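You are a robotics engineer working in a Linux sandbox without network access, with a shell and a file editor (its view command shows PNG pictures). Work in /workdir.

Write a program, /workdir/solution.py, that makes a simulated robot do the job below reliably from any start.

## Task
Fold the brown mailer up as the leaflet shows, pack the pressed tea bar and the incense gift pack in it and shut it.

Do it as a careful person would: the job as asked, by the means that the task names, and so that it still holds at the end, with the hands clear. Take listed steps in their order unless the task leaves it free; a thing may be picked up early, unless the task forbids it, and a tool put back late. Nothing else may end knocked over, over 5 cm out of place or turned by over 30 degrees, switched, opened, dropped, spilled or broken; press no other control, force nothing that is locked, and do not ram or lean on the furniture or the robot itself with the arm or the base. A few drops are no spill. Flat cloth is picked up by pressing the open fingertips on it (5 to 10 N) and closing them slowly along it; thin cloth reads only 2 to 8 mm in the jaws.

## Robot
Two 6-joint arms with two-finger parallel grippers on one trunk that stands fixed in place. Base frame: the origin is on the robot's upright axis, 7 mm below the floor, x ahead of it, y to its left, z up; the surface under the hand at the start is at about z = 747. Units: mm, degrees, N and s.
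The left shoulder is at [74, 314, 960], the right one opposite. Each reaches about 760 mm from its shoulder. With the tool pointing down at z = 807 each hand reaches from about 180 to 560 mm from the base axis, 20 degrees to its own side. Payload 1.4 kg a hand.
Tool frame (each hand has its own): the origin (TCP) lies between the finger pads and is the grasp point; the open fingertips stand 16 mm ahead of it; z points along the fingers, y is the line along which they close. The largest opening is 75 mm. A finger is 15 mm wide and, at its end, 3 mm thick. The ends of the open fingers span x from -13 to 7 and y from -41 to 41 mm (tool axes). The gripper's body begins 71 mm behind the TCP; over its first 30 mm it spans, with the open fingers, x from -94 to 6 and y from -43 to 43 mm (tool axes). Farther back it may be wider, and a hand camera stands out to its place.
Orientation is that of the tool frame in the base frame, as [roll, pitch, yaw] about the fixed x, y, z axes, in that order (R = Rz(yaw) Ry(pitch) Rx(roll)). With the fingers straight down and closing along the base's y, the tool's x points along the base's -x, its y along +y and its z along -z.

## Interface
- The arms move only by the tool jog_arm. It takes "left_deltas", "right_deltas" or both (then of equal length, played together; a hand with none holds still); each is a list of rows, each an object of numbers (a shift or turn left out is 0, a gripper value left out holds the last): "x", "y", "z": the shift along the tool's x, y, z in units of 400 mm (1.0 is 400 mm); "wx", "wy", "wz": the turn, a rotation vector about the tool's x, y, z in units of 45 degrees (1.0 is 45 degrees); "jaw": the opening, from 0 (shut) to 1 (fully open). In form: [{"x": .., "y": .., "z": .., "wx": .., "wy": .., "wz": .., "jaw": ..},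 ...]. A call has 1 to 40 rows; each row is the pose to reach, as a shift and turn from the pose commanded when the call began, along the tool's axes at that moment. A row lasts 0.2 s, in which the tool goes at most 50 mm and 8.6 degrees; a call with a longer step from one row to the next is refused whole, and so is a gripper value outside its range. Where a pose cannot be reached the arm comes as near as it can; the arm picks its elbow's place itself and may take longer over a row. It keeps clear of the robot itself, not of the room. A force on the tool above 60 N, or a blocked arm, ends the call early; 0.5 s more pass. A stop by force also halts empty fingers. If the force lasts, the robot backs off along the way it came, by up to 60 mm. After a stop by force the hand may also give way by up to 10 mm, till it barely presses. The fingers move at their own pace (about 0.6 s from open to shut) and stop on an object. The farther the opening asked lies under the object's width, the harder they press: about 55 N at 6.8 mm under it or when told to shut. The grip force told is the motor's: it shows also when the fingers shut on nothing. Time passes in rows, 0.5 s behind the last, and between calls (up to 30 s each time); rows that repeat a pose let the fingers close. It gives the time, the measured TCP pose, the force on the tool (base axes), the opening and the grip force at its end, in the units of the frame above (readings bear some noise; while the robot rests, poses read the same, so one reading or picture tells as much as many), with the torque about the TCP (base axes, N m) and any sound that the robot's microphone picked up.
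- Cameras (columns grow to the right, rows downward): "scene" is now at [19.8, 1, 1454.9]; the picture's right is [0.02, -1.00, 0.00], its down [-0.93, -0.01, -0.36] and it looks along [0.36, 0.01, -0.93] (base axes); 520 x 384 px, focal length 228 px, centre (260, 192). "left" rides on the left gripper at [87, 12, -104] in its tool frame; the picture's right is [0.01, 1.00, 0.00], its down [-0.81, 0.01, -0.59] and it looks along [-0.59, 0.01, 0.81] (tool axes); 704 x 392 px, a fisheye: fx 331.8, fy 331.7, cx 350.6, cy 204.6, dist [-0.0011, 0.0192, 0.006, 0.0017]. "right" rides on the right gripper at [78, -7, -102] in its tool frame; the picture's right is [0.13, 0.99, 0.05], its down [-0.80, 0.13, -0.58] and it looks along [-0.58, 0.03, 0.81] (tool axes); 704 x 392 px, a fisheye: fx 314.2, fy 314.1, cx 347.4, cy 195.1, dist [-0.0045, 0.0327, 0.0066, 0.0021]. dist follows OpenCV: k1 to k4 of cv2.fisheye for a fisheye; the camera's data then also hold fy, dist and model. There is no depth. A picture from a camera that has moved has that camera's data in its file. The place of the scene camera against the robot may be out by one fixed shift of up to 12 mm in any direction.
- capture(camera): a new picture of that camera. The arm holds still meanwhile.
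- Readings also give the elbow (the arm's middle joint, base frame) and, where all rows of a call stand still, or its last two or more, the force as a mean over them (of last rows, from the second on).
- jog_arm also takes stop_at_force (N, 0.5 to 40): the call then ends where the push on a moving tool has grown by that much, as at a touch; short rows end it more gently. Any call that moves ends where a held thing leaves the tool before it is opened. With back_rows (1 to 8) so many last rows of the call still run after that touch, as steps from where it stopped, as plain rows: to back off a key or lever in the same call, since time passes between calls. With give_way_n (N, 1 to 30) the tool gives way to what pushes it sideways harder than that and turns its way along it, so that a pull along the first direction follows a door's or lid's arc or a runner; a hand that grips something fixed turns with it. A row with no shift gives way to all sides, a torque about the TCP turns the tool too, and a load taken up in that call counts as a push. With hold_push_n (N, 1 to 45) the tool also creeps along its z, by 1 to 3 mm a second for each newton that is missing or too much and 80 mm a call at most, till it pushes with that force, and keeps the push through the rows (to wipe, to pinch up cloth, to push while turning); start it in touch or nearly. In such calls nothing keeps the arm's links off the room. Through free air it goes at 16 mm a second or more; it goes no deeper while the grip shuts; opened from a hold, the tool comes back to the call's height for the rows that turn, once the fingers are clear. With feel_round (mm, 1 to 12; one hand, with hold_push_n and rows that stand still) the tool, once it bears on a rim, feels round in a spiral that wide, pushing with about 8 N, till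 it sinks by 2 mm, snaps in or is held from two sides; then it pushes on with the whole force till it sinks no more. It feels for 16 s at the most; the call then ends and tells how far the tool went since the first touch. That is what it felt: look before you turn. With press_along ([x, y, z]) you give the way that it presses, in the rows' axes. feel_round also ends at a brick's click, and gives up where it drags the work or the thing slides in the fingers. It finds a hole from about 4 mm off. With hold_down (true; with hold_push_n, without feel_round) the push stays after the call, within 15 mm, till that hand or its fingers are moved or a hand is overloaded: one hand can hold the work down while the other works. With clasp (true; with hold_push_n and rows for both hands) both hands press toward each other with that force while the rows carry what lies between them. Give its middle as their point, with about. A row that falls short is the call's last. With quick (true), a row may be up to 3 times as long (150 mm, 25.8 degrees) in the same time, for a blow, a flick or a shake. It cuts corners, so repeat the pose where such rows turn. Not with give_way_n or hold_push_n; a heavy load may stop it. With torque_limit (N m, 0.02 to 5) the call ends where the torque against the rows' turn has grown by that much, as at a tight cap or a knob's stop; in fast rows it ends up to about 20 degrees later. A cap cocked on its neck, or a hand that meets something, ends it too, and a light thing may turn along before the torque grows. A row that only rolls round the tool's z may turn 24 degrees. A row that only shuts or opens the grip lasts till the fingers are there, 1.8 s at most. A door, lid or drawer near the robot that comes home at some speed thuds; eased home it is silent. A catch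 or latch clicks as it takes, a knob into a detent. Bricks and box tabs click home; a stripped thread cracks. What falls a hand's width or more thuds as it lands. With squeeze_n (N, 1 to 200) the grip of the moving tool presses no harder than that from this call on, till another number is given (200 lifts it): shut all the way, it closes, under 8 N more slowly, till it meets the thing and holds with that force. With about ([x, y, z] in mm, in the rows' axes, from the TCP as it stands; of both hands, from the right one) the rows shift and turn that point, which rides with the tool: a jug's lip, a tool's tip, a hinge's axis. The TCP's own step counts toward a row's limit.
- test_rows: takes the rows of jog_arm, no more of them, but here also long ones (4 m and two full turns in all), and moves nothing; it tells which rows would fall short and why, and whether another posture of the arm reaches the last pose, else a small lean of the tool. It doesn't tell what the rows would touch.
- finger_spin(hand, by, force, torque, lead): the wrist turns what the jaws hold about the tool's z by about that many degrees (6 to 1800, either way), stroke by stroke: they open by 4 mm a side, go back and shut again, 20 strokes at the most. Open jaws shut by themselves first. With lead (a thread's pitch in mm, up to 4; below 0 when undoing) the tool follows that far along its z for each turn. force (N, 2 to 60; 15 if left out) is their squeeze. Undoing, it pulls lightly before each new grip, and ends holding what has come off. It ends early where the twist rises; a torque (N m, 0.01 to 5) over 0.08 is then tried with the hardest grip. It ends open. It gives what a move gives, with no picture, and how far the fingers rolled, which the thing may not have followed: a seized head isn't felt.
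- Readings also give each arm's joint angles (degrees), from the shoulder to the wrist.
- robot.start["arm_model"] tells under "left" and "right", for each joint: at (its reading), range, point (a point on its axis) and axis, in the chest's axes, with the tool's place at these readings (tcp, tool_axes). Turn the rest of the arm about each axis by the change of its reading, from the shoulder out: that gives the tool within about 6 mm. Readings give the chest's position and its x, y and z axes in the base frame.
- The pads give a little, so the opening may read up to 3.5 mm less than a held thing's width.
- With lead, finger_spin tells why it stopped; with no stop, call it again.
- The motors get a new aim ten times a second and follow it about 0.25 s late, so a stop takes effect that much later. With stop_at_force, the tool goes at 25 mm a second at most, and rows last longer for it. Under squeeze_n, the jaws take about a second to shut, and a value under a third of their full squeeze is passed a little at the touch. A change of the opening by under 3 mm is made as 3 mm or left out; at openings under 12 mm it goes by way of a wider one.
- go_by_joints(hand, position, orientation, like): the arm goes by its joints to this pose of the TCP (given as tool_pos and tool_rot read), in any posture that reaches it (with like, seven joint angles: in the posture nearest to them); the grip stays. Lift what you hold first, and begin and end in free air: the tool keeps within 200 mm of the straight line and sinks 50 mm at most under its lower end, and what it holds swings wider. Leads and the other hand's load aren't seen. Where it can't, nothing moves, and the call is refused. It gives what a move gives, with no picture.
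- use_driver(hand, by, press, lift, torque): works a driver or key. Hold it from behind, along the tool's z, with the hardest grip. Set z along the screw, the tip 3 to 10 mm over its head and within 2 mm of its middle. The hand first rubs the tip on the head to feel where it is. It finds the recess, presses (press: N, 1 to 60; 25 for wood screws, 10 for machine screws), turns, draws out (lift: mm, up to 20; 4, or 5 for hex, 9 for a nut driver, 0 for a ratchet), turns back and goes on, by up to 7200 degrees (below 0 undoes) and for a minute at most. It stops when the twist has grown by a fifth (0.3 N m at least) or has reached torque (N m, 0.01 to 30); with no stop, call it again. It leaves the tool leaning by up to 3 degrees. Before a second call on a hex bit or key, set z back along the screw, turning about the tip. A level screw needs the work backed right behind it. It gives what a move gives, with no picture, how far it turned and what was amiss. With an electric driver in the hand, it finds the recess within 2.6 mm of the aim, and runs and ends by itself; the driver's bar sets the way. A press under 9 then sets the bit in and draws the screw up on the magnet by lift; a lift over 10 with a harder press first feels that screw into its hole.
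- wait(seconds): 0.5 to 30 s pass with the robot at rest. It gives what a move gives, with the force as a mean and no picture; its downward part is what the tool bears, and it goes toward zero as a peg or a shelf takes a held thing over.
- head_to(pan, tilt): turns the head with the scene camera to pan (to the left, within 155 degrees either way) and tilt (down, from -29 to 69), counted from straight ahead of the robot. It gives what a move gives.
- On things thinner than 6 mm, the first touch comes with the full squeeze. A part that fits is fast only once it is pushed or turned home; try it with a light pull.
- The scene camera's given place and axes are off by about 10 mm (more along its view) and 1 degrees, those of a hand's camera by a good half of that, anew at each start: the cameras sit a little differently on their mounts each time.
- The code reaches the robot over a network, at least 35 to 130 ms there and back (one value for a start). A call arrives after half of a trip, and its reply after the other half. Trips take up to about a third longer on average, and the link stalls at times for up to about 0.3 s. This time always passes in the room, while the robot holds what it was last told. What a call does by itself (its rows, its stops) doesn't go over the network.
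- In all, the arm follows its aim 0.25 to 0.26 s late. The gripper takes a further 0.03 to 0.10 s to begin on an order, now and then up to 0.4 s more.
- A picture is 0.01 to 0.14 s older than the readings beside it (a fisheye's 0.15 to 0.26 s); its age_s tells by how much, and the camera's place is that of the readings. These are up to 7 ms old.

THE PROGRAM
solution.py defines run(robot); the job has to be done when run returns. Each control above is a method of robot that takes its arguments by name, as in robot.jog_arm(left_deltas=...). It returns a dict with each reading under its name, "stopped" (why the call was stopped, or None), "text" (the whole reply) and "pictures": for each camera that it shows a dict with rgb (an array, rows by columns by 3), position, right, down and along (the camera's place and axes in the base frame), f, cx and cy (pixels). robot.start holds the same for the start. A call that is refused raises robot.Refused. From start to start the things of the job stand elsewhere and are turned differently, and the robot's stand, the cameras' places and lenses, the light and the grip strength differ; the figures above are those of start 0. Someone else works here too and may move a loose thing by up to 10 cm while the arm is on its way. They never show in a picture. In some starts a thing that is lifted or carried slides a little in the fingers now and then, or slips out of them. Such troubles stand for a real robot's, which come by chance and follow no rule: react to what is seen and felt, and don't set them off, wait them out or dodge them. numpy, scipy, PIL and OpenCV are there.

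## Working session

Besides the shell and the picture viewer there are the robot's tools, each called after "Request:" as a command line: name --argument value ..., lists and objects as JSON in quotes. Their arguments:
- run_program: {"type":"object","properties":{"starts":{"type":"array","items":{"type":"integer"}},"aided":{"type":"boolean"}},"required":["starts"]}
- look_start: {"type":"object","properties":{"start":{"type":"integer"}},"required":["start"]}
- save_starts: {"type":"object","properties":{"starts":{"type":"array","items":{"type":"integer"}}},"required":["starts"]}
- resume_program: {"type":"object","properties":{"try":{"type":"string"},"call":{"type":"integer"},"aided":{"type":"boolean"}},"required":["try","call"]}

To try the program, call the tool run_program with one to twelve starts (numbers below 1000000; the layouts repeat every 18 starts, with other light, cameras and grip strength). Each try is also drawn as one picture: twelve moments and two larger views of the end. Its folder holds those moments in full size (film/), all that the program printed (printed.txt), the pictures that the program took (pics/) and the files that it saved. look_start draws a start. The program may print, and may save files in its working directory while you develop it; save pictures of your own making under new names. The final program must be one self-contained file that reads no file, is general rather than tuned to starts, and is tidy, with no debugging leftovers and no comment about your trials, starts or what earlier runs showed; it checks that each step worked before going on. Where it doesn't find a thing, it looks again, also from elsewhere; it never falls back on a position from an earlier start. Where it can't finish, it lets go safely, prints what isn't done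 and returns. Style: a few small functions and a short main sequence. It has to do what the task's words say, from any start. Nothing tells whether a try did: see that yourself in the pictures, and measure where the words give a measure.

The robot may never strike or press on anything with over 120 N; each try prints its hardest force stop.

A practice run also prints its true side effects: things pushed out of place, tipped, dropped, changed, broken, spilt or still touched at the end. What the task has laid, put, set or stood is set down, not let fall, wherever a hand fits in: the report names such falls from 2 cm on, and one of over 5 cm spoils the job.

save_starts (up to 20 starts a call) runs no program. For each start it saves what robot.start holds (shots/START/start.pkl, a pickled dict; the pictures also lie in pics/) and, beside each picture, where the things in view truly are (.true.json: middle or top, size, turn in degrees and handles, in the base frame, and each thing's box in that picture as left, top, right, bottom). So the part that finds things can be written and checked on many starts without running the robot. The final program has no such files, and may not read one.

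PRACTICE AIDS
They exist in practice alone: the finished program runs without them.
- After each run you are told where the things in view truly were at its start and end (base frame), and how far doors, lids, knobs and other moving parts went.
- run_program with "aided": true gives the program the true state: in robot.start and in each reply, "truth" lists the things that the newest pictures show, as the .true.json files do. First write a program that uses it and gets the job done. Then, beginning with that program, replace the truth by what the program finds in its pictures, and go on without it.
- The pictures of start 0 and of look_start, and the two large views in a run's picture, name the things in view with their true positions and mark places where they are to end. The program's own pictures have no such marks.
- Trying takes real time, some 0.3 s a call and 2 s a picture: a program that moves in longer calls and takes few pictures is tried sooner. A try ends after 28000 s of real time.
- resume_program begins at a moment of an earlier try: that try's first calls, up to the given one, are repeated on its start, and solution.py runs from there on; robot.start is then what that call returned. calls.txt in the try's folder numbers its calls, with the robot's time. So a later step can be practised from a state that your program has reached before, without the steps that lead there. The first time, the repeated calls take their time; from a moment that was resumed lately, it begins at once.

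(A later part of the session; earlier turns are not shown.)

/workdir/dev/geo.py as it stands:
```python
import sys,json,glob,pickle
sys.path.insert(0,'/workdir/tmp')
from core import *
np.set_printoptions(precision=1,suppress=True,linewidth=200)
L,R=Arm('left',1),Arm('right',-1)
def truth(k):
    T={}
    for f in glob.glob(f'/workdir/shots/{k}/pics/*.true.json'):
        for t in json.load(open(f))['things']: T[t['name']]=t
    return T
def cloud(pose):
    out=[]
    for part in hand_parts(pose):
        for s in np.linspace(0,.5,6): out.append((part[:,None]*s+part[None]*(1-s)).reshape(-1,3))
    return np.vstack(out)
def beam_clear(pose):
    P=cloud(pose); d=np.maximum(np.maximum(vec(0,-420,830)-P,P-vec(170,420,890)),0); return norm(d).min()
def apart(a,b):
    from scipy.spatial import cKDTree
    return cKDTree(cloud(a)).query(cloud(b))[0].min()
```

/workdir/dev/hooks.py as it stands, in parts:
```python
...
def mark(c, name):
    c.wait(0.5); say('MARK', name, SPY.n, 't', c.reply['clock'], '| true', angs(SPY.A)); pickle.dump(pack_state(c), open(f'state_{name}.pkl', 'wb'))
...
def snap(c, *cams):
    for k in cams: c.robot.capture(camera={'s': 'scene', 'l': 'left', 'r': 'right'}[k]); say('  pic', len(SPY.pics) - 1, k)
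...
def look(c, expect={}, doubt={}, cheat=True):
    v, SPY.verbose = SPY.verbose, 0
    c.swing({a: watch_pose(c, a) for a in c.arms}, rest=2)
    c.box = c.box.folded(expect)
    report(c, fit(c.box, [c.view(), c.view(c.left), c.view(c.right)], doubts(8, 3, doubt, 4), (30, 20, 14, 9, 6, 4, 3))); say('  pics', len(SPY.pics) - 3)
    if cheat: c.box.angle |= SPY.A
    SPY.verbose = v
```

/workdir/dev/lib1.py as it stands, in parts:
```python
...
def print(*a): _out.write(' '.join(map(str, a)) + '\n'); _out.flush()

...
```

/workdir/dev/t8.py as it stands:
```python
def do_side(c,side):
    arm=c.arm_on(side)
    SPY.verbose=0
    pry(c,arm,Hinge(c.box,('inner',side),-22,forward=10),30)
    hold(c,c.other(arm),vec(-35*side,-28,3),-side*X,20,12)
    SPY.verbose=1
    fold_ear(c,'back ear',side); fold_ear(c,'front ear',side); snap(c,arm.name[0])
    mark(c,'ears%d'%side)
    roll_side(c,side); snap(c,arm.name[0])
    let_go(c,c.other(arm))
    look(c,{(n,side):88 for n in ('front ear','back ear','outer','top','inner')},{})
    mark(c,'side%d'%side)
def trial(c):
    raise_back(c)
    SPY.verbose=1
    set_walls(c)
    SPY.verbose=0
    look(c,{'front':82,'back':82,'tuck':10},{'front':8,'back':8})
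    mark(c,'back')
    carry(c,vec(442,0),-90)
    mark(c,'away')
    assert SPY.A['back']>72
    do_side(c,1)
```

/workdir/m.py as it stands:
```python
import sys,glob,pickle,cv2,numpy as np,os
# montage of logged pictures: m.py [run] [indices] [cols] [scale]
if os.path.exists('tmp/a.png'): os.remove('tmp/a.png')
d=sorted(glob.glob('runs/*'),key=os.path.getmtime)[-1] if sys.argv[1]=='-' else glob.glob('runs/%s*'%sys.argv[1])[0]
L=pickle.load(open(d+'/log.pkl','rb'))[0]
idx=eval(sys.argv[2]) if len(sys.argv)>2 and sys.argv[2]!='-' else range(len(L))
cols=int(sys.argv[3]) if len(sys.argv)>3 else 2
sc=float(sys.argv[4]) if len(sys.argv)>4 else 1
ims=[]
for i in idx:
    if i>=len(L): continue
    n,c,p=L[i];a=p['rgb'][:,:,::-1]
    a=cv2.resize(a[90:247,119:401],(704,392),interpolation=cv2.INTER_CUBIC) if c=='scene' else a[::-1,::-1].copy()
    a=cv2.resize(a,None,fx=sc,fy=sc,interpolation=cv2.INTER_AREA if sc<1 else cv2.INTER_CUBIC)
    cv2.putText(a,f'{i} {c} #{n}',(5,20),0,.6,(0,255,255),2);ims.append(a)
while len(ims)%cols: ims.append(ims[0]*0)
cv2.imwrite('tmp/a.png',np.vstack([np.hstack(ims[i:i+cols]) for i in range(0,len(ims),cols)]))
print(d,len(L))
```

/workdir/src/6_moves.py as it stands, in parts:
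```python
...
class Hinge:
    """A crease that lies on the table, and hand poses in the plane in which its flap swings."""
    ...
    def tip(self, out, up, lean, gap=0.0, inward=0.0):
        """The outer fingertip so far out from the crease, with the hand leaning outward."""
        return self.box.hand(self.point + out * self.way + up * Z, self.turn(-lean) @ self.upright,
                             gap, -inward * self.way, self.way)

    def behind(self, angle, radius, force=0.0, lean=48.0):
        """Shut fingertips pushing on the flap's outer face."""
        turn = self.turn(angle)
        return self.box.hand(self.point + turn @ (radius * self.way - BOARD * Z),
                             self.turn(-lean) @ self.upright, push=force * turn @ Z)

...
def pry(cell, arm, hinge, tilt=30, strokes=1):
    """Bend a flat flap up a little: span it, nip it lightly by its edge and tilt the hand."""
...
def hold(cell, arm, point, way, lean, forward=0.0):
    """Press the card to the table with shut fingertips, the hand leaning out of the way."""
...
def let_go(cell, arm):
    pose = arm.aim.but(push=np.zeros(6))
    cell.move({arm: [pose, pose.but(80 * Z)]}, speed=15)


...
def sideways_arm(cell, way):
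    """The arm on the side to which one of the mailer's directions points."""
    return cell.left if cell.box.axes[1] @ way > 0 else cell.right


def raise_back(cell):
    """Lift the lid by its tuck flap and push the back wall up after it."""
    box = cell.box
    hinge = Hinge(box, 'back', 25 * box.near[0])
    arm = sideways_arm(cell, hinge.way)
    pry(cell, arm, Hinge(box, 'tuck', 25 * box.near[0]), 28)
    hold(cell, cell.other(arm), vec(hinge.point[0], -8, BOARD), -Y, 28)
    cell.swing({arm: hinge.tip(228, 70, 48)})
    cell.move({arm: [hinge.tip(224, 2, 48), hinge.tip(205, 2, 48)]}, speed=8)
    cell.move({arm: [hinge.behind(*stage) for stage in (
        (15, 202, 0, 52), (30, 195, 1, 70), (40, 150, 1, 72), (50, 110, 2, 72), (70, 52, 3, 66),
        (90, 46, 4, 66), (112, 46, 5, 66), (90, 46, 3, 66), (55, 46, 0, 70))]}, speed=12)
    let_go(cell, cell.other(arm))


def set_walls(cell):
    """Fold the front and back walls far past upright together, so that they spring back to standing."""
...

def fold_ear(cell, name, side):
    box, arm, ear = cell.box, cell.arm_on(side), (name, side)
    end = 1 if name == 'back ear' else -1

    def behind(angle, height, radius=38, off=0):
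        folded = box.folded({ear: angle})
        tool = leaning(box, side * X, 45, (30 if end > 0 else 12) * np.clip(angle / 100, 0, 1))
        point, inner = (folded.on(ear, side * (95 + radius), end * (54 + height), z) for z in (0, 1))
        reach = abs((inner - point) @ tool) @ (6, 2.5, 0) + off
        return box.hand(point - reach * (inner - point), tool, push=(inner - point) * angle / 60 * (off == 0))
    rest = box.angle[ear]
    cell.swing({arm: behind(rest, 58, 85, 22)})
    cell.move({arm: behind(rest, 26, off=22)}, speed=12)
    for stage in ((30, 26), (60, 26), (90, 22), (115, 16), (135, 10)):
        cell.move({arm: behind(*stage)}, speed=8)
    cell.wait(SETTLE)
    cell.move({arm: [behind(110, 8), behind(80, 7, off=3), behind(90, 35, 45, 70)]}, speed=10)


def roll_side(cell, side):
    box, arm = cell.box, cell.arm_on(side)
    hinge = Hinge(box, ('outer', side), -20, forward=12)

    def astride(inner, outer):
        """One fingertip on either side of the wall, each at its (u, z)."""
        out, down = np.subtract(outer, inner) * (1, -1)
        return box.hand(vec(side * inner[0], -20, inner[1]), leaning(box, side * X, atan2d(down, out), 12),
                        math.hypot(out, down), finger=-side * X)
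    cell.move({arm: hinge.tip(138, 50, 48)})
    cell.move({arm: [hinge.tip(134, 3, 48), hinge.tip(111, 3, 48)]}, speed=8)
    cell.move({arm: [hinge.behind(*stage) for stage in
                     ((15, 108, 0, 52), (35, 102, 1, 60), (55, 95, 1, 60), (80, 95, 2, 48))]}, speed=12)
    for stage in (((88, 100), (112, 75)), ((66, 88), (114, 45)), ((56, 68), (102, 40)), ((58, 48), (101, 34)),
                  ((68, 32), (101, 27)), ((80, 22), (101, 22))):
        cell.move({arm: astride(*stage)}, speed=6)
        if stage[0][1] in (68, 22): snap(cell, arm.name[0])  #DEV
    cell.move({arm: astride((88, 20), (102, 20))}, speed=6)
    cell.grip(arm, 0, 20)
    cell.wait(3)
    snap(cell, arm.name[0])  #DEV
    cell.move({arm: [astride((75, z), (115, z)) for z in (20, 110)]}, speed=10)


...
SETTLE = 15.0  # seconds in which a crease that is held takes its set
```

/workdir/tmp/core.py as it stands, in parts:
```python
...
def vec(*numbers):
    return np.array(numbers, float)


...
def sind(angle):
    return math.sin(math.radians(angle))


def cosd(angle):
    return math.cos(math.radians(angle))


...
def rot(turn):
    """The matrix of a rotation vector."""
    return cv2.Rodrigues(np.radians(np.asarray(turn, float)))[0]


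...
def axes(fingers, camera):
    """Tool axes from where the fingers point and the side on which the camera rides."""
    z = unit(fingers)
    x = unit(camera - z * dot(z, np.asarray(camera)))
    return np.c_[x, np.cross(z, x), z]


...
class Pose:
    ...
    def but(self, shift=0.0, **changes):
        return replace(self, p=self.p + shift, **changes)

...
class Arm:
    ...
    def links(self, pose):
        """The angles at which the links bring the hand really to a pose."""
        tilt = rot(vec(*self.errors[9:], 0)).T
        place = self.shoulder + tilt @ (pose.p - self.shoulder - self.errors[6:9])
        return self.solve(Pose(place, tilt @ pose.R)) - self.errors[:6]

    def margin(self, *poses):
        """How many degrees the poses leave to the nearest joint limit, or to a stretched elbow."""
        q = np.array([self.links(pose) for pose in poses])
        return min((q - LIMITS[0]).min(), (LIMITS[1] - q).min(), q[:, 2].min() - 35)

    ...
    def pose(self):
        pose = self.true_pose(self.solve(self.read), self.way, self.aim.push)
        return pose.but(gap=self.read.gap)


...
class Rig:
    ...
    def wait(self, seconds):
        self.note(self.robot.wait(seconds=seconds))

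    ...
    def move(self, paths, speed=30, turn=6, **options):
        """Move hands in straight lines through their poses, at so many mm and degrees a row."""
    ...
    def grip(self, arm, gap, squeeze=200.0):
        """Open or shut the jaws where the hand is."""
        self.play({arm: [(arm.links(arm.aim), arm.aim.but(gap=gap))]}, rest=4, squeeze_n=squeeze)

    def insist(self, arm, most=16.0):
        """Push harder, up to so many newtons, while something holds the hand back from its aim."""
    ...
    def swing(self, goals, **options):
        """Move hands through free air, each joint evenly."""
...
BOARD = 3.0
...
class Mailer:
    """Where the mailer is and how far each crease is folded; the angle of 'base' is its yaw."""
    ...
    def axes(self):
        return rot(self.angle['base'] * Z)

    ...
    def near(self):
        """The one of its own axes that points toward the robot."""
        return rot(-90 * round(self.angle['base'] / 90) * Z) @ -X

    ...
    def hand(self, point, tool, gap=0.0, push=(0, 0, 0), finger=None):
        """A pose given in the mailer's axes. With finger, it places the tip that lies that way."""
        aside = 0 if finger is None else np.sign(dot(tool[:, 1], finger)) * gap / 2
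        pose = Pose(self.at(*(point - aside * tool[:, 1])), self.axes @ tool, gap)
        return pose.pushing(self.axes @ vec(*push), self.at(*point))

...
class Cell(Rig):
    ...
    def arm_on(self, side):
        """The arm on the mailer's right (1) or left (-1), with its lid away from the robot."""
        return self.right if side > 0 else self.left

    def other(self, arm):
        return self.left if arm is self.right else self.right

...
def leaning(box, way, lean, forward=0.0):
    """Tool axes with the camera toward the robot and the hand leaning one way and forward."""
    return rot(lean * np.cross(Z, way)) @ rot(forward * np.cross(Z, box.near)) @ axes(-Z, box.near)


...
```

```bash
cd /workdir && ./o 90; python3 m.py - - 3 0.62
```

```text
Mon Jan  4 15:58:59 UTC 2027
/workdir/runs/030_start17
109 r[ -24.8 -116.4   36. ] F[-2  1  2] g0.0/44 | B=47 Lid=1 F=66 Tk=14 M(395, -43, 735, 0, 0)
110 l[-26.5  78.2  35.7] F[-1  1 -2] g0.0/40 r[-27.  -77.4  36. ] F[1 0 0] g0.0/45 | B=48 M(393, -47, 739, -2, 2)
111 l[-27.1  65.   44. ] F[ 2  1 -1] g0.0/39 r[-28.4 -64.9  42.8] F[ 2 -2 -2] g0.0/45 | B=57 M(388, -47, 769, -4, 11)
112 l[-25.   48.4  41.9] F[-1  3  2] g0.0/40 r[-28.1 -48.   41.1] F[ 1 -2  0] g0.0/44 | B=51 Lid=0 M(395, -37, 781, -7, 12)
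113 l[-27.3  34.   29.2] F[-1  2  2] g0.0/40 r[-29.1 -34.5  28.7] F[ 1 -2  1] g0.0/45 | F=68 B=47 M(399, -26, 780, -9, 14)
114 l[-30.   28.1  19. ] F[-1  1  2] g0.0/39 r[-30.3 -28.1  16.7] F[ 0 -1  0] g0.0/45 | F=70 M(396, -21, 775, -5, 18)
115 l[-32.9  25.6  10.4] F[-1  1  1] g0.0/40 r[-31.5 -25.8   6.8] F[ 0 -1  1] g0.0/44 | M(393, -20, 768, -3, 21)
116 | 
  pic 0 s
118 l[-24.3 146.3  53.2] F[-2 -1 -1] g0.0/40 r[ -22.5 -145.4   52.5] F[-1  0  1] g0.0/44 | F=67 Lid=1 B=43 M(402, -113, 758, -5, 25)
  fit 35 origin [390.4 -38.7 730.7] err [-12.6  70.3] -1.8 | yaw=-6 F=82 B=80 Tk=14 Ro=3 Rt=2 | true F=67 B=42 Tk=14
  pics 1
MARK back 123 t 308.9 | true F=67 B=42 Tk=14
  fit 58 origin [390.7 -65.6 730.7] err [-12.3  43.4] -1.2 | yaw=-5 F=65 B=36 Lid=-3 Tk=14 Rfe=-2 Ro=4 Rt=2 Lw=-2 | true F=67 B=42 Tk=14
  pics 4
  fit 594 origin [ 395.7 -110.2  730.7] err [-7.3 -0.2] -0.2 | yaw=-4 F=66 B=42 Tk=14 | true F=64 B=42 Tk=14
  pics 7
  fit 928 origin [409.1 -11.5 730.7] err [-6.9 -0.5] 0.2 | yaw=-74 F=67 B=40 Tk=14 | true F=67 B=40 Tk=14
  pics 10
  fit 863 origin [404.8   2.1 730.7] err [-8.2 -0.9] 0.2 | yaw=-90 F=67 B=40 Tk=14 | true F=67 B=39 Tk=14
  pics 13
MARK away 162 t 400.9 | true F=67 B=39 Tk=14
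Traceback (most recent call last):
  File "solution.py", line 1101, in run
    trial(c)
    ~~~~~^^^
  File "solution.py", line 1139, in trial
    assert SPY.A['back']>72
           ^^^^^^^^^^^^^^^^
AssertionError

END 162 | true F=67 B=39 Tk=14
runs/030_start17 16
```

```bash
cd /workdir && python3 - <<'E'
s=open('src/6_moves.py').read()
a=s.index('def raise_back'); b=s.index('def fold_ear')
new='''def overfold_front(cell):
    """Fold the front wall far past upright, so that it springs back to standing."""
    hinge = Hinge(cell.box, 'front', 25 * cell.box.near[0])
    arm = sideways_arm(cell, hinge.way)
    hold(cell, cell.other(arm), vec(hinge.point[0], 30, BOARD), Y, 50)
    cell.swing({arm: hinge.tip(75, 70, 55)})
    cell.move({arm: [hinge.tip(70, 28, 55), hinge.behind(50, 42, 0, 55)]}, speed=12)
    cell.move({arm: [hinge.behind(angle, 46, angle / 20, 55) for angle in (90, 105, 120, 138)]}, speed=8)
    cell.insist(arm)
    cell.wait(SETTLE)
    cell.move({arm: [hinge.behind(110, 46, 3, 55), hinge.behind(80, 46, 0, 55), hinge.tip(90, 80, 55)]}, speed=10)
    let_go(cell, cell.other(arm))


def raise_back(cell):
    """Lift the lid by its tuck flap and push the back wall up after it."""
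    box = cell.box
    hinge = Hinge(box, 'back', 25 * box.near[0])
    arm = sideways_arm(cell, hinge.way)
    pry(cell, arm, Hinge(box, 'tuck', 25 * box.near[0]), 28)
    hold(cell, cell.other(arm), vec(hinge.point[0], -8, BOARD), -Y, 28)
    cell.swing({arm: hinge.tip(228, 70, 48)})
    cell.move({arm: [hinge.tip(224, 2, 48), hinge.tip(205, 2, 48)]}, speed=8)
    cell.move({arm: [hinge.behind(*stage) for stage in (
        (15, 202, 0, 52), (30, 195, 1, 70), (40, 150, 1, 72), (50, 110, 2, 72), (70, 52, 3, 66),
        (90, 46, 4, 66), (116, 46, 6, 66))]}, speed=12)
    cell.wait(SETTLE)
    cell.move({arm: [hinge.behind(90, 46, 3, 66), hinge.behind(50, 50, 0, 68)]}, speed=12)
    let_go(cell, cell.other(arm))


def overfold_back(cell):
    """Press the back wall far over, against a hand on the front wall."""
    front, back = (Hinge(cell.box, wall, 25 * cell.box.near[0]) for wall in ('front', 'back'))
    arm = sideways_arm(cell, back.way)
    cell.move({cell.other(arm): [front.tip(40, 85, 50), front.tip(40, 50, 60)]})

    def press(*stages):
        cell.move({arm: [back.behind(angle, radius, force, 66) for angle, radius, _, force in stages],
                   cell.other(arm): [front.behind(angle, radius + 10, force, 64) for _, radius, angle, force in stages]},
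                  speed=6)
    for stage in ((60, 42, 80, 0), (78, 37, 100, 2.5), (90, 34, 114, 4.5), (105, 33, 130, 7), (120, 32, 138, 9), (140, 32, 140, 11)):
        press(stage)
    cell.wait(SETTLE)
    snap(cell, 's')  #DEV
    press((110, 31, 110, 4), (80, 30, 80, 0), (45, 45, 45, 0))


'''
open('src/6_moves.py','w').write(s[:a]+new+s[b:])
s=open('dev/t8.py').read()
s=s.replace("    raise_back(c)\n    SPY.verbose=1\n    set_walls(c)","    overfold_front(c); raise_back(c); mark(c,'half')\n    SPY.verbose=1\n    overfold_back(c); assert SPY.A['back']>72")
open('dev/t8.py','w').write(s)
E
./mk t8 027 side
```

```text
resume 027_start17 91
```

Request:
resume_program --try "027_start17" --call 91 --aided true

```text
start 17: the program ran to its end; ended at 532 s after 116 calls; force stops 0; side effects: gift mailer is still touched; gift mailer right side is still touched; gift mailer right inner is still touched; picture: runs/031_start17/film.png
truly, at the start (base frame, mm): brown mailer middle [395.0, 37.0, 735.0], turned -88.0 degrees; pressed tea bar middle [402.0, 321.0, 743.0], turned -76.0 degrees; brown mailer inside top [399.0, 37.0, 736.0], turned -88.0 degrees; incense gift pack middle [464.0, -356.0, 742.0], turned -45.0 degrees; brown mailer right inner wall middle [402.0, -156.0, 735.0], turned to 0.0 degrees (shut 90.0, open 0.0); brown mailer left outer wall middle [391.0, 165.0, 735.0], turned to -0.0 degrees (shut 90.0, open 0.0); brown mailer right wall top middle [401.0, -124.0, 735.0], turned to 0.0 degrees (shut 90.0, open 0.0); brown mailer left wall top middle [390.0, 198.0, 735.0], turned to 0.0 degrees (shut 90.0, open 0.0); brown mailer left front ear middle [309.0, 153.0, 735.0], turned to -0.0 degrees (shut 90.0, open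 0.0); brown mailer right outer wall middle [400.0, -91.0, 735.0], turned to -0.0 degrees (shut 90.0, open 0.0); brown mailer left inner wall middle [388.0, 230.0, 735.0], turned to 0.0 degrees (shut 90.0, open 0.0); brown mailer right front ear middle [317.0, -84.0, 735.0], turned to -0.0 degrees (shut 90.0, open 0.0); brown mailer left back ear middle [473.0, 158.0, 735.0], turned to 0.0 degrees (shut 90.0, open 0.0); brown mailer right back ear middle [482.0, -79.0, 735.0], turned to 0.0 degrees (shut 90.0, open 0.0); brown mailer front wall middle [312.0, 34.0, 735.0], turned to 0.0 degrees (shut 90.0, open 0.0); brown mailer back wall middle [479.0, 40.0, 735.0], turned to -0.0 degrees (shut 90.0, open 0.0)
truly, at the end (base frame, mm): brown mailer middle [409.0, 5.0, 735.0], turned -90.0 degrees; pressed tea bar middle [402.0, 321.0, 743.0], turned -76.0 degrees; brown mailer inside top [413.0, 5.0, 736.0], turned -90.0 degrees; incense gift pack middle [464.0, -356.0, 742.0], turned -45.0 degrees; brown mailer right wall top middle [409.0, -92.0, 797.0], turned to 34.9 degrees (shut 90.0, open 0.0); brown mailer right inner wall middle [409.0, -73.0, 776.0], turned to 109.8 degrees (shut 90.0, open 0.0); brown mailer right front ear middle [374.0, -90.0, 766.0], turned to 89.3 degrees (shut 90.0, open 0.0); brown mailer right outer wall middle [409.0, -93.0, 765.0], turned to 89.2 degrees (shut 90.0, open 0.0); brown mailer front wall middle [350.0, 5.0, 764.0], turned to 81.0 degrees (shut 90.0, open 0.0); brown mailer right back ear middle [450.0, -90.0, 770.0], turned to 89.2 degrees (shut 90.0, open 0.0); brown mailer left front ear middle [348.0, 124.0, 762.0], turned to -7.1 degrees (shut 90.0, open 0.0); brown mailer left outer wall middle [409.0, 133.0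, 735.0], turned to 0.0 degrees (shut 90.0, open 0.0); brown mailer back wall middle [473.0, 5.0, 763.0], turned to 69.5 degrees (shut 90.0, open 0.0); brown mailer right lid wing middle [502.0, -104.0, 840.0], turned to 0.0 degrees (shut 90.0, open 0.0); brown mailer left back ear middle [474.0, 124.0, 761.0], turned to -1.2 degrees (shut 90.0, open 0.0); brown mailer left wall top middle [409.0, 166.0, 735.0], turned to -0.0 degrees (shut 90.0, open 0.0)
truly, parts that move: brown mailer right inner wall turns from 90 (shut) to 0 (open) degrees: 0 at the start, -0.7 to 113.8 on the way, 109.8 at the end; brown mailer left outer wall turns from 90 (shut) to 0 (open) degrees: -0 at the start, -0 to 0.2 on the way, 0 at the end; brown mailer right wall top turns from 90 (shut) to 0 (open) degrees: 0 at the start, 0 to 58.2 on the way, 34.9 at the end; brown mailer left wall top turns from 90 (shut) to 0 (open) degrees: 0 at the start, 0 to 0 on the way, -0 at the end; brown mailer left front ear turns from 90 (shut) to 0 (open) degrees: -0 at the start, -18.5 to -0 on the way, -7.1 at the end; brown mailer right outer wall turns from 90 (shut) to 0 (open) degrees: -0 at the start, -0.1 to 92.3 on the way, 89.2 at the end; brown mailer left inner wall turns from 90 (shut) to 0 (open) degrees: 0 at the start, 0 to 0 on the way, -0 at the end; brown mailer right front ear turns from 90 (shut) to 0 (open) degrees: -0 at the start, -18.5 to 146.5 on the way, 89.3 at the end
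```

```bash
cd /workdir && ./o 90; python3 m.py - - 3 0.62
```

```text
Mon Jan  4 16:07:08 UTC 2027
/workdir/runs/031_start17
MARK half 123 t 329.0 | true F=82 B=60 Tk=13
124 r[-23.1 -95.7  51.6] F[1 0 0] g0.0/44 | B=60 F=82 Lfe=-1 Tk=13 Rfe=-1 M(396, -44, 735, 0, 0)
125 l[-25.8  74.6  36.5] F[ 1  0 -1] g0.0/44 r[-28.4 -65.2  50.4] F[ 0 -2  1] g0.0/44 | M(396, -42, 738, -1, 3)
126 l[-24.2  63.3  38.4] F[0 2 0] g0.0/44 r[-27.1 -47.8  45.7] F[ 1 -2  2] g0.0/44 | B=76 F=105 M(396, -41, 735, -1, 0)
127 l[-24.2  54.9  37.7] F[-2  3  1] g0.0/44 r[-28.8 -37.   39.8] F[ 0 -2  2] g0.0/45 | B=88 F=120
128 l[-24.2  44.3  33.3] F[-2  3  1] g0.0/44 r[-30.  -28.7  31.4] F[ 1 -5  4] g0.0/45 | B=102 F=137 Lfe=-2 Rfe=-2 M(395, -42, 735, 0, 0)
129 l[-25.6  39.9  24.8] F[-2  6  4] g0.0/44 r[-30.2 -26.7  29.3] F[-1 -8  8] g0.0/45 | B=115 F=140 Lfe=-5 Rfe=-5
130 l[-25.7  32.1  18.9] F[-2  7  8] g0.0/44 r[-30.7 -25.2  28.5] F[-2 -7 10] g0.0/45 | B=136 F=142 Lfe=-9 Lbe=-1 Rbe=-1 Rfe=-9
131 | F=145 Lfe=-18 Lbe=-3 Rbe=-3 Rfe=-18
  pic 0 s
133 l[-27.   89.8  31.1] F[ 0 -1 -1] g0.0/44 r[-23.7 -95.6  38.7] F[-1  1  1] g0.0/45 | B=79 F=86 Lbe=-1 Lfe=-7 Rfe=-7 Rbe=-1 M(395, -40, 735, -1, 0)
  fit 511 origin [388.1 -41.2 730.7] err [-6.9 -1.2] 0.7 | F=86 B=79 Tk=15 Rfe=3 Lfe=-3 Lw=4 | true F=86 B=79 Tk=13 Rfe=-7 Lfe=-7
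  pics 1
MARK back 138 t 362.6 | true F=86 B=79 Tk=13 Rfe=-7 Lfe=-7
  fit 906 origin [398.7  -9.5 730.7] err [-7.3 -0.5] 0.2 | yaw=-75 F=86 B=75 Tk=13 Rfe=-7 Rbe=-2 Lfe=-6 | true F=86 B=74 Tk=13 Rfe=-7 Lfe=-7
  pics 4
  fit 823 origin [400.9   1.5 730.7] err [-8.1 -1.5] 0.2 | yaw=-90 F=87 B=74 Tk=13 Rfe=-7 Lfe=-6 Lbe=-2 | true F=86 B=74 Tk=13 Rfe=-7 Lfe=-7
  pics 7
MARK away 159 t 413.6 | true F=86 B=74 Tk=13 Rfe=-7 Lfe=-7
172 r[180.5 101.8  48. ] F[-1 -3  0] g0.0/44 | B=74 Ri=12 M(409, 5, 735, -90, 0)
173 r[128.3  88.5  14.1] F[1 1 0] g0.0/44 | 
174 r[130.8  51.8  26.6] F[0 3 0] g0.0/44 | Rbe=20 B=84
175 r[120.8  35.6  32.4] F[ 0  3 -2] g0.0/44 | Rbe=52
176 r[99.  23.5 32.9] F[1 1 0] g0.0/45 | Rbe=91 B=82
177 r[79.8 23.  26.9] F[1 0 1] g0.0/44 | Rbe=116 B=73
178 r[68.9 33.  21.8] F[ 1 -2  1] g0.0/45 | Rbe=141 B=69
179 | 
180 r[172.4  19.7  45.9] F[-1  2 -2] g0.0/44 | Rbe=84
181 r[177.4 -96.4  56.5] F[ 0  1 -1] g0.0/45 | 
182 r[127.7 -92.9  24.6] F[0 0 1] g0.0/45 | 
183 r[134.9 -46.7  25.7] F[ 0 -3  1] g0.0/44 | Rfe=26 F=92
184 r[116.7 -32.1  26.4] F[2 0 0] g0.0/44 | Rfe=54
185 r[ 98.7 -20.8  23.9] F[2 1 0] g0.0/44 | Rfe=88 F=90
186 r[ 82.7 -23.3  19.4] F[ 0 -1  2] g0.0/44 | Rfe=119 F=83
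187 r[ 71.  -31.9  12. ] F[1 1 1] g0.0/44 | Rfe=146 F=81
188 | 
189 r[171.2  -8.6  39.3] F[-1  0 -1] g0.0/44 | Rfe=88
  pic 10 r
191 | 
MARK ears1 191 t 509.4 | true F=81 B=69 Tk=13 Rfe=88 Rbe=84 Ri=12 Lfe=-7
192 r[234.7 -19.6  49.7] F[ 0 -2  1] g0.0/45 | 
193 r[215.4 -21.8   1.7] F[ 6 -1  2] g0.0/44 | Rt=1
194 r[113.9 -20.   97. ] F[ 2  1 -2] g0.0/45 | Ri=19 Rt=7 Ro=73
195 r[100.1 -17.5  85.8] F[1 0 1] g34.3/0 | Rfe=89 Ro=89 Rbe=89
196 r[ 87.2 -16.9  71.9] F[ 1 -2  2] g64.6/0 | Rt=19 Ri=30 Rfe=99 Ro=92 Rbe=94
197 r[ 77.5 -17.2  57.8] F[ 1 -2  3] g54.0/0 | Rt=47 Ri=33 Rfe=100 Rbe=99
  pic 11 r
199 r[ 75.8 -16.3  48.6] F[ 1 -3  4] g45.4/1 | Rt=58 Ri=46 Rfe=101 Rbe=102
200 r[ 79.6 -16.1  42.6] F[ 2 -3  7] g32.9/3 | Rt=46 Ri=83 Rfe=105 Ro=92 Rbe=99
201 r[ 84.  -16.3  41.5] F[ 5 -3 10] g22.8/25 | Rt=39 Ri=106 Rfe=95 Ro=91 Rbe=94
  pic 12 r
203 r[ 89.  -14.7  41.7] F[ 0 -1 13] g19.7/54 | Rt=36 Ri=114 Rfe=89 Ro=90 Rbe=89
204 r[ 85.6 -16.4  41.6] F[ 2 -1 13] g22.1/24 | Ri=110
205 | 
  pic 13 r
207 r[ 83.6 -16.8  43.7] F[2 0 4] g22.8/21 | Rt=35 right hand out of reach, approached as far as the arm can: row 1 (row 1: the arm can't take that pose from this posture; short by 0.0 mm and 3.0 degrees)
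Traceback (most recent call last):
  File "solution.py", line 1120, in run
    trial(c)
    ~~~~~^^^
  File "solution.py", line 1159, in trial
    do_side(c,1)
    ~~~~~~~^^^^^
  File "solution.py", line 1145, in do_side
    roll_side(c,side); snap(c,arm.name[0])
    ~~~~~~~~~^^^^^^^^
  File "solution.py", line 1048, in roll_side
    cell.move({arm: [astride((75, z), (115, z)) for z in (20, 110)]}, speed=10)
    ~~~~~~~~~^^^^^^^^^^^^^^^^^^^^^^^^^^^^^^^^^^^^^^^^^^^^^^^^^^^^^^^^^^^^^^^^^^
  File "solution.py", line 270, in move
    self.play(tracks, **options)
    ~~~~~~~~~^^^^^^^^^^^^^^^^^^^
  File "solution.py", line 254, in play
    raise Trouble(self.reply['stopped'] or 'a hand fell short')
<run_path>.Trouble: a hand fell short

END 207 | true F=81 B=70 Tk=13 Rfe=89 Rbe=89 Ro=89 Rt=35 Ri=110 Lfe=-7
runs/031_start17 14
```

```bash
cd /workdir && python3 m.py - "[10,11,12,13]" 2 1; tail -3 runs/031_start17/calls.txt | cut -c1-600
```

```text
runs/031_start17 14
205 530.1 s wait
206 530.2 s capture
207 531.8 s jog_arm
```

View /workdir/tmp/a.png

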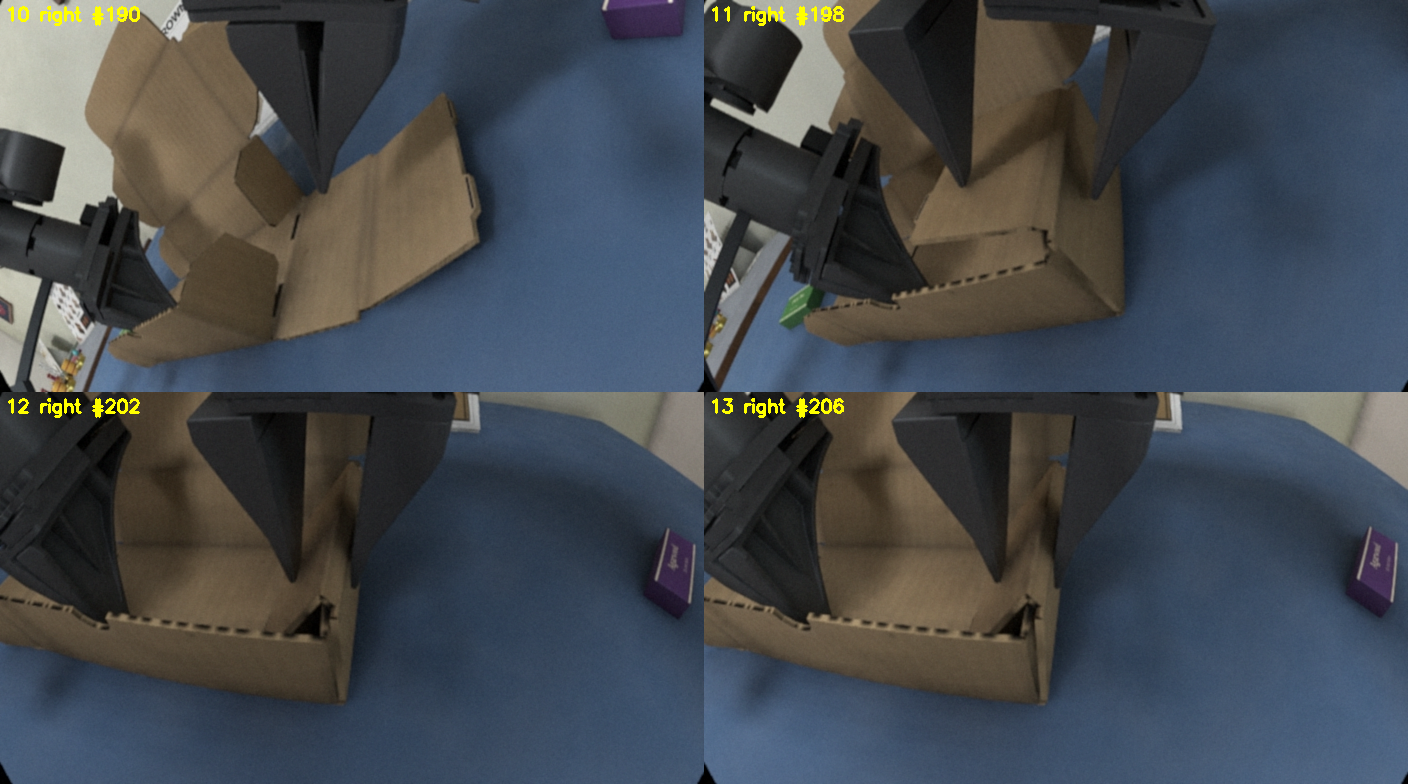

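```bash
cd /workdir
python3 - <<'E'
import sys; sys.path.insert(0,'dev')
from geo import *
for x in (380,400,430):
  box=Mailer((x,0,733),-90)
  for lean in (30,40,49):
    for yaw in (0,10,-10):
      tool=rot(yaw*Z)@axes(vec(sind(lean),0,-cosd(lean)),X)
      p=box.hand(vec(-75,0,52),tool,50)
      print(x,lean,yaw,L.links(p),round(L.margin(p),1))
  for f in (12,25,35):
    p=box.hand(vec(-95,10,15),leaning(box,-X,0,f),0); print(' f',f,L.links(p),round(L.margin(p),1))
  p=box.hand(vec(95,-20,20),leaning(box,X,0,12),0); print(' roll',R.links(p))
E
python3 - <<'E'
import pickle,numpy as np
np.set_printoptions(precision=1,suppress=True)
s=pickle.load(open('/workdir/runs/031_start17/state_ears1.pkl','rb'))
for a in s['arms']: print(a[0])
E
```

```text
380 30 0 [ 16.7  31.4 121.7  17.5  61.4 109.1] 8.9
380 30 10 [ 18.2  27.6 129.3   7.9  63.8 121.7] -3.7
380 30 -10 [ 15.9  35.8 113.3  27.5  60.2  96.8] 21.2
380 40 0 [ 13.   34.9 124.1  10.2  51.2 106.8] 11.2
380 40 10 [ 14.6  31.  133.5  -3.7  54.2 120.8] -2.8
380 40 -10 [ 12.4  39.8 113.7  24.4  50.   93.2] 24.8
380 49 0 [ 10.4  39.4 125.2   3.7  42.1 105.6] 12.4
380 49 10 [ 11.9  35.9 136.1 -15.2  45.5 121.4] -3.4
380 49 -10 [  9.9  44.4 113.   22.7  41.   89.9] 28.1
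 f 12 [ 31.5  38.3 104.5  26.9  96.2  30.9] 61.1
 f 25 [ 35.   31.6 118.9   8.5 104.   32.4] 56.1
 f 35 [ 38.1  28.9 128.7  -6.5 110.7  32.7] 46.3
 roll [ 33.9  33.5 111.7  24.8  96.7  33.3]
400 30 0 [ 15.7  34.4 116.2  20.5  61.2 108. ] 10.0
400 30 10 [ 17.1  30.4 124.   10.8  63.6 120.6] -2.6
400 30 -10 [ 15.1  38.9 107.4  30.7  60.1  95.9] 22.1
400 40 0 [ 12.3  37.6 118.6  13.7  51.1 105.9] 12.1
400 40 10 [ 13.7  33.4 128.3  -0.3  53.9 119.8] -1.8
400 40 -10 [ 11.8  42.7 107.7  28.   50.   92.3] 25.7
400 49 0 [  9.8  41.7 119.6   7.6  41.9 104.7] 13.3
400 49 10 [ 11.1  37.9 130.9 -11.3  45.2 120.5] -2.5
400 49 -10 [  9.4  47.2 106.9  26.6  41.   89.1] 28.9
 f 12 [30.  41.2 99.1 29.2 96.  29.5] 58.8
 f 25 [ 33.2  34.1 114.4  10.1 103.4  30.7] 60.6
 f 35 [ 36.1  31.2 124.6  -5.3 109.7  30.8] 50.4
 roll [ 32.2  36.2 106.8  26.8  96.4  31.7]
430 30 0 [ 14.5  39.  107.4  25.3  61.  106.6] 11.4
430 30 10 [ 15.7  34.8 115.8  15.3  63.2 119.1] -1.1
430 30 -10 [14.  43.9 98.  35.9 60.1 94.6] 23.4
430 40 0 [ 11.3  41.9 109.8  19.   50.9 104.7] 13.3
430 40 10 [ 12.5  37.3 120.1   4.8  53.6 118.4] -0.4
430 40 -10 [10.9 47.5 98.1 33.7 50.  91.2] 26.8
430 49 0 [  9.   45.6 110.9  13.4  41.8 103.6] 14.4
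430 49 10 [ 10.2  41.1 122.8  -5.5  44.9 119.2] -1.2
430 49 -10 [ 8.7 51.7 97.1 32.7 41.  88. ] 30.0
 f 12 [28.  46.  90.2 33.2 95.6 27.5] 54.8
 f 25 [ 30.9  38.1 107.1  12.9 102.5  28.5] 67.9
 f 35 [ 33.4  34.7 118.1  -3.2 108.4  28.3] 56.9
 roll [30.  40.6 98.9 30.1 96.  29.5]
[-0.2  0.6  0.1  2.4 -0.3  2.3  2.5  0.7 -0.   0.1 -0.2]
[-0.1  1.2 -0.4  1.7  0.6 -0.3 -2.7 -0.8  0.  -0.3 -0.6]
```

```bash
cd /workdir && grep -h -o "[a-z]* hand out of reach.*" runs/*/out.txt runs/*/printed.txt 2>/dev/null | cut -c1-260 | sort | uniq -c | sort -rn | head -20; grep -n -i "short by\|would meet" runs/*/out.txt | cut -c1-50 | head -30
```

```text
      2 right hand out of reach, approached as far as the arm can: row 2 (row 2: the arm would meet the other arm; short by 4.0 mm and 0.0 degrees)
      1 right hand out of reach, approached as far as the arm can: row 7 (row 7: the arm would meet the robot's body; short by 7.0 mm and 5.0 degrees)
      1 right hand out of reach, approached as far as the arm can: row 4 (row 4: the arm would meet the other arm; short by 4.0 mm and 1.0 degrees)
      1 right hand out of reach, approached as far as the arm can: row 1 (row 1: the arm would meet the other arm; short by 8.0 mm and 1.0 degrees)
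      1 right hand out of reach, approached as far as the arm can: row 1 (row 1: the arm can't take that pose from this posture; short by 0.0 mm and 3.0 degrees)
runs/007_start17/out.txt:17:16 r [ 30 -87  66] e[-
runs/007_start17/out.txt:25:24 r [ 30 -68  64] e[ 
runs/007_start17/out.txt:26:25 r [ 30 -45  70] e[ 
runs/010_start17/out.txt:29:26 r [ 27 -99  33] e[-
runs/010_start17/out.txt:34:31 r [  73 -114   20] 
runs/031_start17/out.txt:56:207 r[ 83.6 -16.8  43.
```

```bash
cd /workdir && python3 - <<'E'
s=open('src/6_moves.py').read()
a=s.index('def roll_side')
new='''def press_ears(cell, side):
    """Hold the front and back walls upright, and the mailer down, with a finger across each ear."""
    box, arm = cell.box, cell.arm_on(side)

    def across(z, gap, press=0.0):
        return box.hand(vec(side * 76, 0, z), axes(vec(-side * sind(49), 0, -cosd(49)), Z), gap, -press * Z)
    cell.swing({arm: across(100, 72).but(box.axes @ X * side * 90)})
    cell.move({arm: [across(90, 72), across(72, 72)]}, speed=15)
    for stage in ((64, 70, 8), (58, 44, 16), (51, 22, 20)):
        cell.move({arm: across(*stage)}, speed=3)


'''
s=s[:a]+new+s[a:]
s=s.replace("""    cell.move({arm: [astride((75, z), (115, z)) for z in (20, 110)]}, speed=10)""","""    cell.move({arm: arm.pose.but(gap=0)})
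    cell.grip(arm, 40)
    cell.move({arm: astride((75, 110), (115, 110))}, speed=10)""")
open('src/6_moves.py','w').write(s)
E
cat > dev/t9.py <<'E'
def ears(c,side):
    arm=c.arm_on(side)
    pry(c,arm,Hinge(c.box,('inner',side),-22,forward=10),30)
    hold(c,c.other(arm),vec(-35*side,-28,3),-side*X,20,16)
    fold_ear(c,'back ear',side); fold_ear(c,'front ear',side)
def trial(c):
    let_go(c,c.left); c.move({c.left:c.left.aim.but(150*Y+30*Z)})
    c.move({c.right:c.right.aim.but(60*Z)})
    ears(c,-1)
    mark(c,'ears')
    SPY.verbose=1
    let_go(c,c.right); c.move({c.right:c.right.aim.but(-150*Y+30*Z)})
    press_ears(c,-1); snap(c,'l','r')
    roll_side(c,1); snap(c,'r')
    let_go(c,c.left)
    look(c,{(n,1):88 for n in ('front ear','back ear','outer','top','inner')},{})
    mark(c,'side1')
E
./mk t9 031 ears1
```

```text
resume 031_start17 191
```

Request:
resume_program --try "031_start17" --call 191 --aided true

```text
start 17: the program ran to its end; ended at 649 s after 67 calls; force stops 0; side effects: none; picture: runs/032_start17/film.png
truly, at the start (base frame, mm): brown mailer middle [395.0, 37.0, 735.0], turned -88.0 degrees; pressed tea bar middle [402.0, 321.0, 743.0], turned -76.0 degrees; brown mailer inside top [399.0, 37.0, 736.0], turned -88.0 degrees; incense gift pack middle [464.0, -356.0, 742.0], turned -45.0 degrees; brown mailer right inner wall middle [402.0, -156.0, 735.0], turned to 0.0 degrees (shut 90.0, open 0.0); brown mailer left outer wall middle [391.0, 165.0, 735.0], turned to -0.0 degrees (shut 90.0, open 0.0); brown mailer right wall top middle [401.0, -124.0, 735.0], turned to 0.0 degrees (shut 90.0, open 0.0); brown mailer left wall top middle [390.0, 198.0, 735.0], turned to 0.0 degrees (shut 90.0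, open 0.0); brown mailer left front ear middle [309.0, 153.0, 735.0], turned to -0.0 degrees (shut 90.0, open 0.0); brown mailer right outer wall middle [400.0, -91.0, 735.0], turned to -0.0 degrees (shut 90.0, open 0.0); brown mailer left inner wall middle [388.0, 230.0, 735.0], turned to 0.0 degrees (shut 90.0, open 0.0); brown mailer right front ear middle [317.0, -84.0, 735.0], turned to -0.0 degrees (shut 90.0, open 0.0); brown mailer left back ear middle [473.0, 158.0, 735.0], turned to 0.0 degrees (shut 90.0, open 0.0); brown mailer right back ear middle [482.0, -79.0, 735.0], turned to 0.0 degrees (shut 90.0, open 0.0); brown mailer front wall middle [312.0, 34.0, 735.0], turned to 0.0 degrees (shut 90.0, open 0.0); brown mailer back wall middle [479.0, 40.0, 735.0], turned to -0.0 degrees (shut 90.0, open 0.0)
truly, at the end (base frame, mm): brown mailer middle [418.0, 4.0, 735.0], turned -91.0 degrees; pressed tea bar middle [402.0, 321.0, 743.0], turned -76.0 degrees; brown mailer inside top [422.0, 3.0, 736.0], turned -91.0 degrees; incense gift pack middle [464.0, -356.0, 742.0], turned -45.0 degrees; brown mailer right wall top middle [415.0, -132.0, 785.0], turned to 31.3 degrees (shut 90.0, open 0.0); brown mailer left inner wall middle [421.0, 197.0, 735.0], turned to 0.3 degrees (shut 90.0, open 0.0); brown mailer right inner wall middle [416.0, -106.0, 801.0], turned to 71.1 degrees (shut 90.0, open 0.0); brown mailer left wall top middle [420.0, 164.0, 735.0], turned to -0.3 degrees (shut 90.0, open 0.0); brown mailer right outer wall middle [416.0, -113.0, 758.0], turned to 51.8 degrees (shut 90.0, open 0.0); brown mailer left front ear middle [387.0, 99.0, 764.0], turned to 90.3 degrees (shut 90.0, open 0.0); brown mailer right front ear middle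 [384.0, -92.0, 764.0], turned to 87.5 degrees (shut 90.0, open 0.0); brown mailer left lid wing middle [495.0, 111.0, 845.0], turned to 0.5 degrees (shut 90.0, open 0.0); brown mailer right lid wing middle [492.0, -106.0, 845.0], turned to 0.0 degrees (shut 90.0, open 0.0); brown mailer left outer wall middle [420.0, 131.0, 735.0], turned to 0.1 degrees (shut 90.0, open 0.0); brown mailer right back ear middle [452.0, -94.0, 767.0], turned to 84.4 degrees (shut 90.0, open 0.0); brown mailer left back ear middle [455.0, 99.0, 767.0], turned to 85.9 degrees (shut 90.0, open 0.0)
truly, parts that move: brown mailer right inner wall turns from 90 (shut) to 0 (open) degrees: 0 at the start, -0.7 to 123.5 on the way, 71.1 at the end; brown mailer left outer wall turns from 90 (shut) to 0 (open) degrees: -0 at the start, -0 to 0.2 on the way, 0.1 at the end; brown mailer right wall top turns from 90 (shut) to 0 (open) degrees: 0 at the start, 0 to 63 on the way, 31.3 at the end; brown mailer left wall top turns from 90 (shut) to 0 (open) degrees: 0 at the start, -0.4 to 0.3 on the way, -0.3 at the end; brown mailer left front ear turns from 90 (shut) to 0 (open) degrees: -0 at the start, -18.5 to 150.9 on the way, 90.3 at the end; brown mailer right outer wall turns from 90 (shut) to 0 (open) degrees: -0 at the start, -0.1 to 90.6 on the way, 51.8 at the end; brown mailer left inner wall turns from 90 (shut) to 0 (open) degrees: 0 at the start, -0.3 to 0.4 on the way, 0.3 at the end; brown mailer right front ear turns from 90 (shut) to 0 (open) degrees: -0 at the start, -18.5 to 146.5 on the way, 87.5 at the end
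```

```bash
cd /workdir && ./o 90; python3 m.py - - 3 0.7
```

```text
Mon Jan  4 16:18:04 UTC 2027
/workdir/runs/032_start17
MARK ears 224 t 598.1 | true F=82 B=70 Tk=13 Rfe=88 Rbe=84 Ri=12 Lfe=90 Lbe=87
225 r[ 31.2 -22.2  84.4] F[ 0  0 -1] g0.0/44 | Rfe=88 F=82 Lfe=90 Lbe=87 Rbe=84 B=70 M(409, 6, 735, -90, 0)
226 r[185.  -28.2 112.5] F[-1  1  0] g0.0/44 | Ri=12
227 l[-165.8   -0.2   98.8] F[ 1 -2  1] g71.8/0 | 
228 l[-73.7  -4.2  69.2] F[ 1 -1  1] g71.8/0 | 
229 l[-79.2  -4.2  60.1] F[-2 -3 12] g71.5/0 | Lbe=87
230 l[-78.8  -6.2  55.9] F[-2  0 21] g43.7/0 | Lfe=89 Lbe=86 F=92 B=79 M(410, 6, 735, -90, 0)
231 l[-76.8 -13.1  56.3] F[-4 -2 29] g22.6/2 | B=78 M(414, 5, 735, -91, 0)
  pic 0 l
  pic 1 r
234 r[236.8 -20.3  50.8] F[-2 -3  2] g0.0/45 | 
235 r[215.8 -21.3   1.8] F[6 1 1] g0.0/44 | 
236 r[113.6 -19.7  97.6] F[ 1  1 -2] g0.0/44 | Ri=19 Rt=8 Ro=73 Rfe=89 M(414, 5, 735, -90, 0)
237 r[101.  -18.6  86.4] F[ 2 -2  2] g34.8/0 | Ro=88 Rbe=89
238 r[ 88.  -17.2  72.3] F[ 1 -3  3] g64.1/1 | Rt=20 Ri=30 Rfe=90 Ro=90 Rbe=90
239 r[ 77.7 -17.4  57.4] F[ 2 -2  2] g53.8/0 | Rt=49 Ri=33 Rbe=93
  pic 2 r
241 r[ 76.4 -16.7  53.1] F[ 3 -3  6] g45.6/1 | Rt=61 Ri=36 Rbe=95
242 r[ 81.  -14.8  39.2] F[ 1 -1  3] g33.4/1 | Rt=63 Rfe=94 Ri=71 F=92
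243 r[ 86.6 -15.   36.2] F[ 3 -3  8] g18.7/10 | Rfe=97 Rt=58 Ri=101 Lfe=90 Rbe=93
  pic 3 r
245 r[ 91.3 -13.2  34.6] F[ 0 -1  6] g14.6/20 | Rfe=90 Rt=55 Ri=112 Rbe=92
246 r[ 91.2 -14.8  33.9] F[0 0 5] g9.4/24 | Rt=53 Ri=124 Rbe=90
247 | Rt=55 Ri=123
  pic 4 r
249 r[ 91.3 -14.7  35.2] F[ 1 -1 -2] g8.9/21 | 
250 r[ 89.9 -14.4  35.7] F[ 1 -1 -1] g39.8/0 | Rt=48 Ri=110 Ro=90 M(415, 5, 735, -90, 0)
251 r[ 96.3 -18.7 109.5] F[ 0  0 -2] g39.8/0 | Ri=104 Rbe=89
  pic 5 r
253 l[-72.6   1.3 139.2] F[ 0  0 -2] g22.1/0 | Ri=71 Rt=31 Rfe=88 Ro=52 Rbe=84 Tk=12 F=87 M(418, 4, 735, -91, 0)
  fit 766 origin [409.4   0.7 730.7] err [-8.6 -3.3] 0.1 | yaw=-91 F=86 B=78 Lid=2 Tk=13 Rfe=88 Rbe=88 Ro=56 Rt=88 Ri=88 Lbe=-5 Lw=2 | true F=87 B=78 Tk=12 Rfe=88 Rbe=84 Ro=52 Rt=31 Ri=71 Lfe=90 Lbe=86
  pics 6
258 | 
MARK side1 258 t 649.4 | true F=87 B=78 Tk=12 Rfe=88 Rbe=84 Ro=52 Rt=31 Ri=71 Lfe=90 Lbe=86
END 258 | true F=87 B=78 Tk=12 Rfe=88 Rbe=84 Ro=52 Rt=31 Ri=71 Lfe=90 Lbe=86
runs/032_start17 9
```

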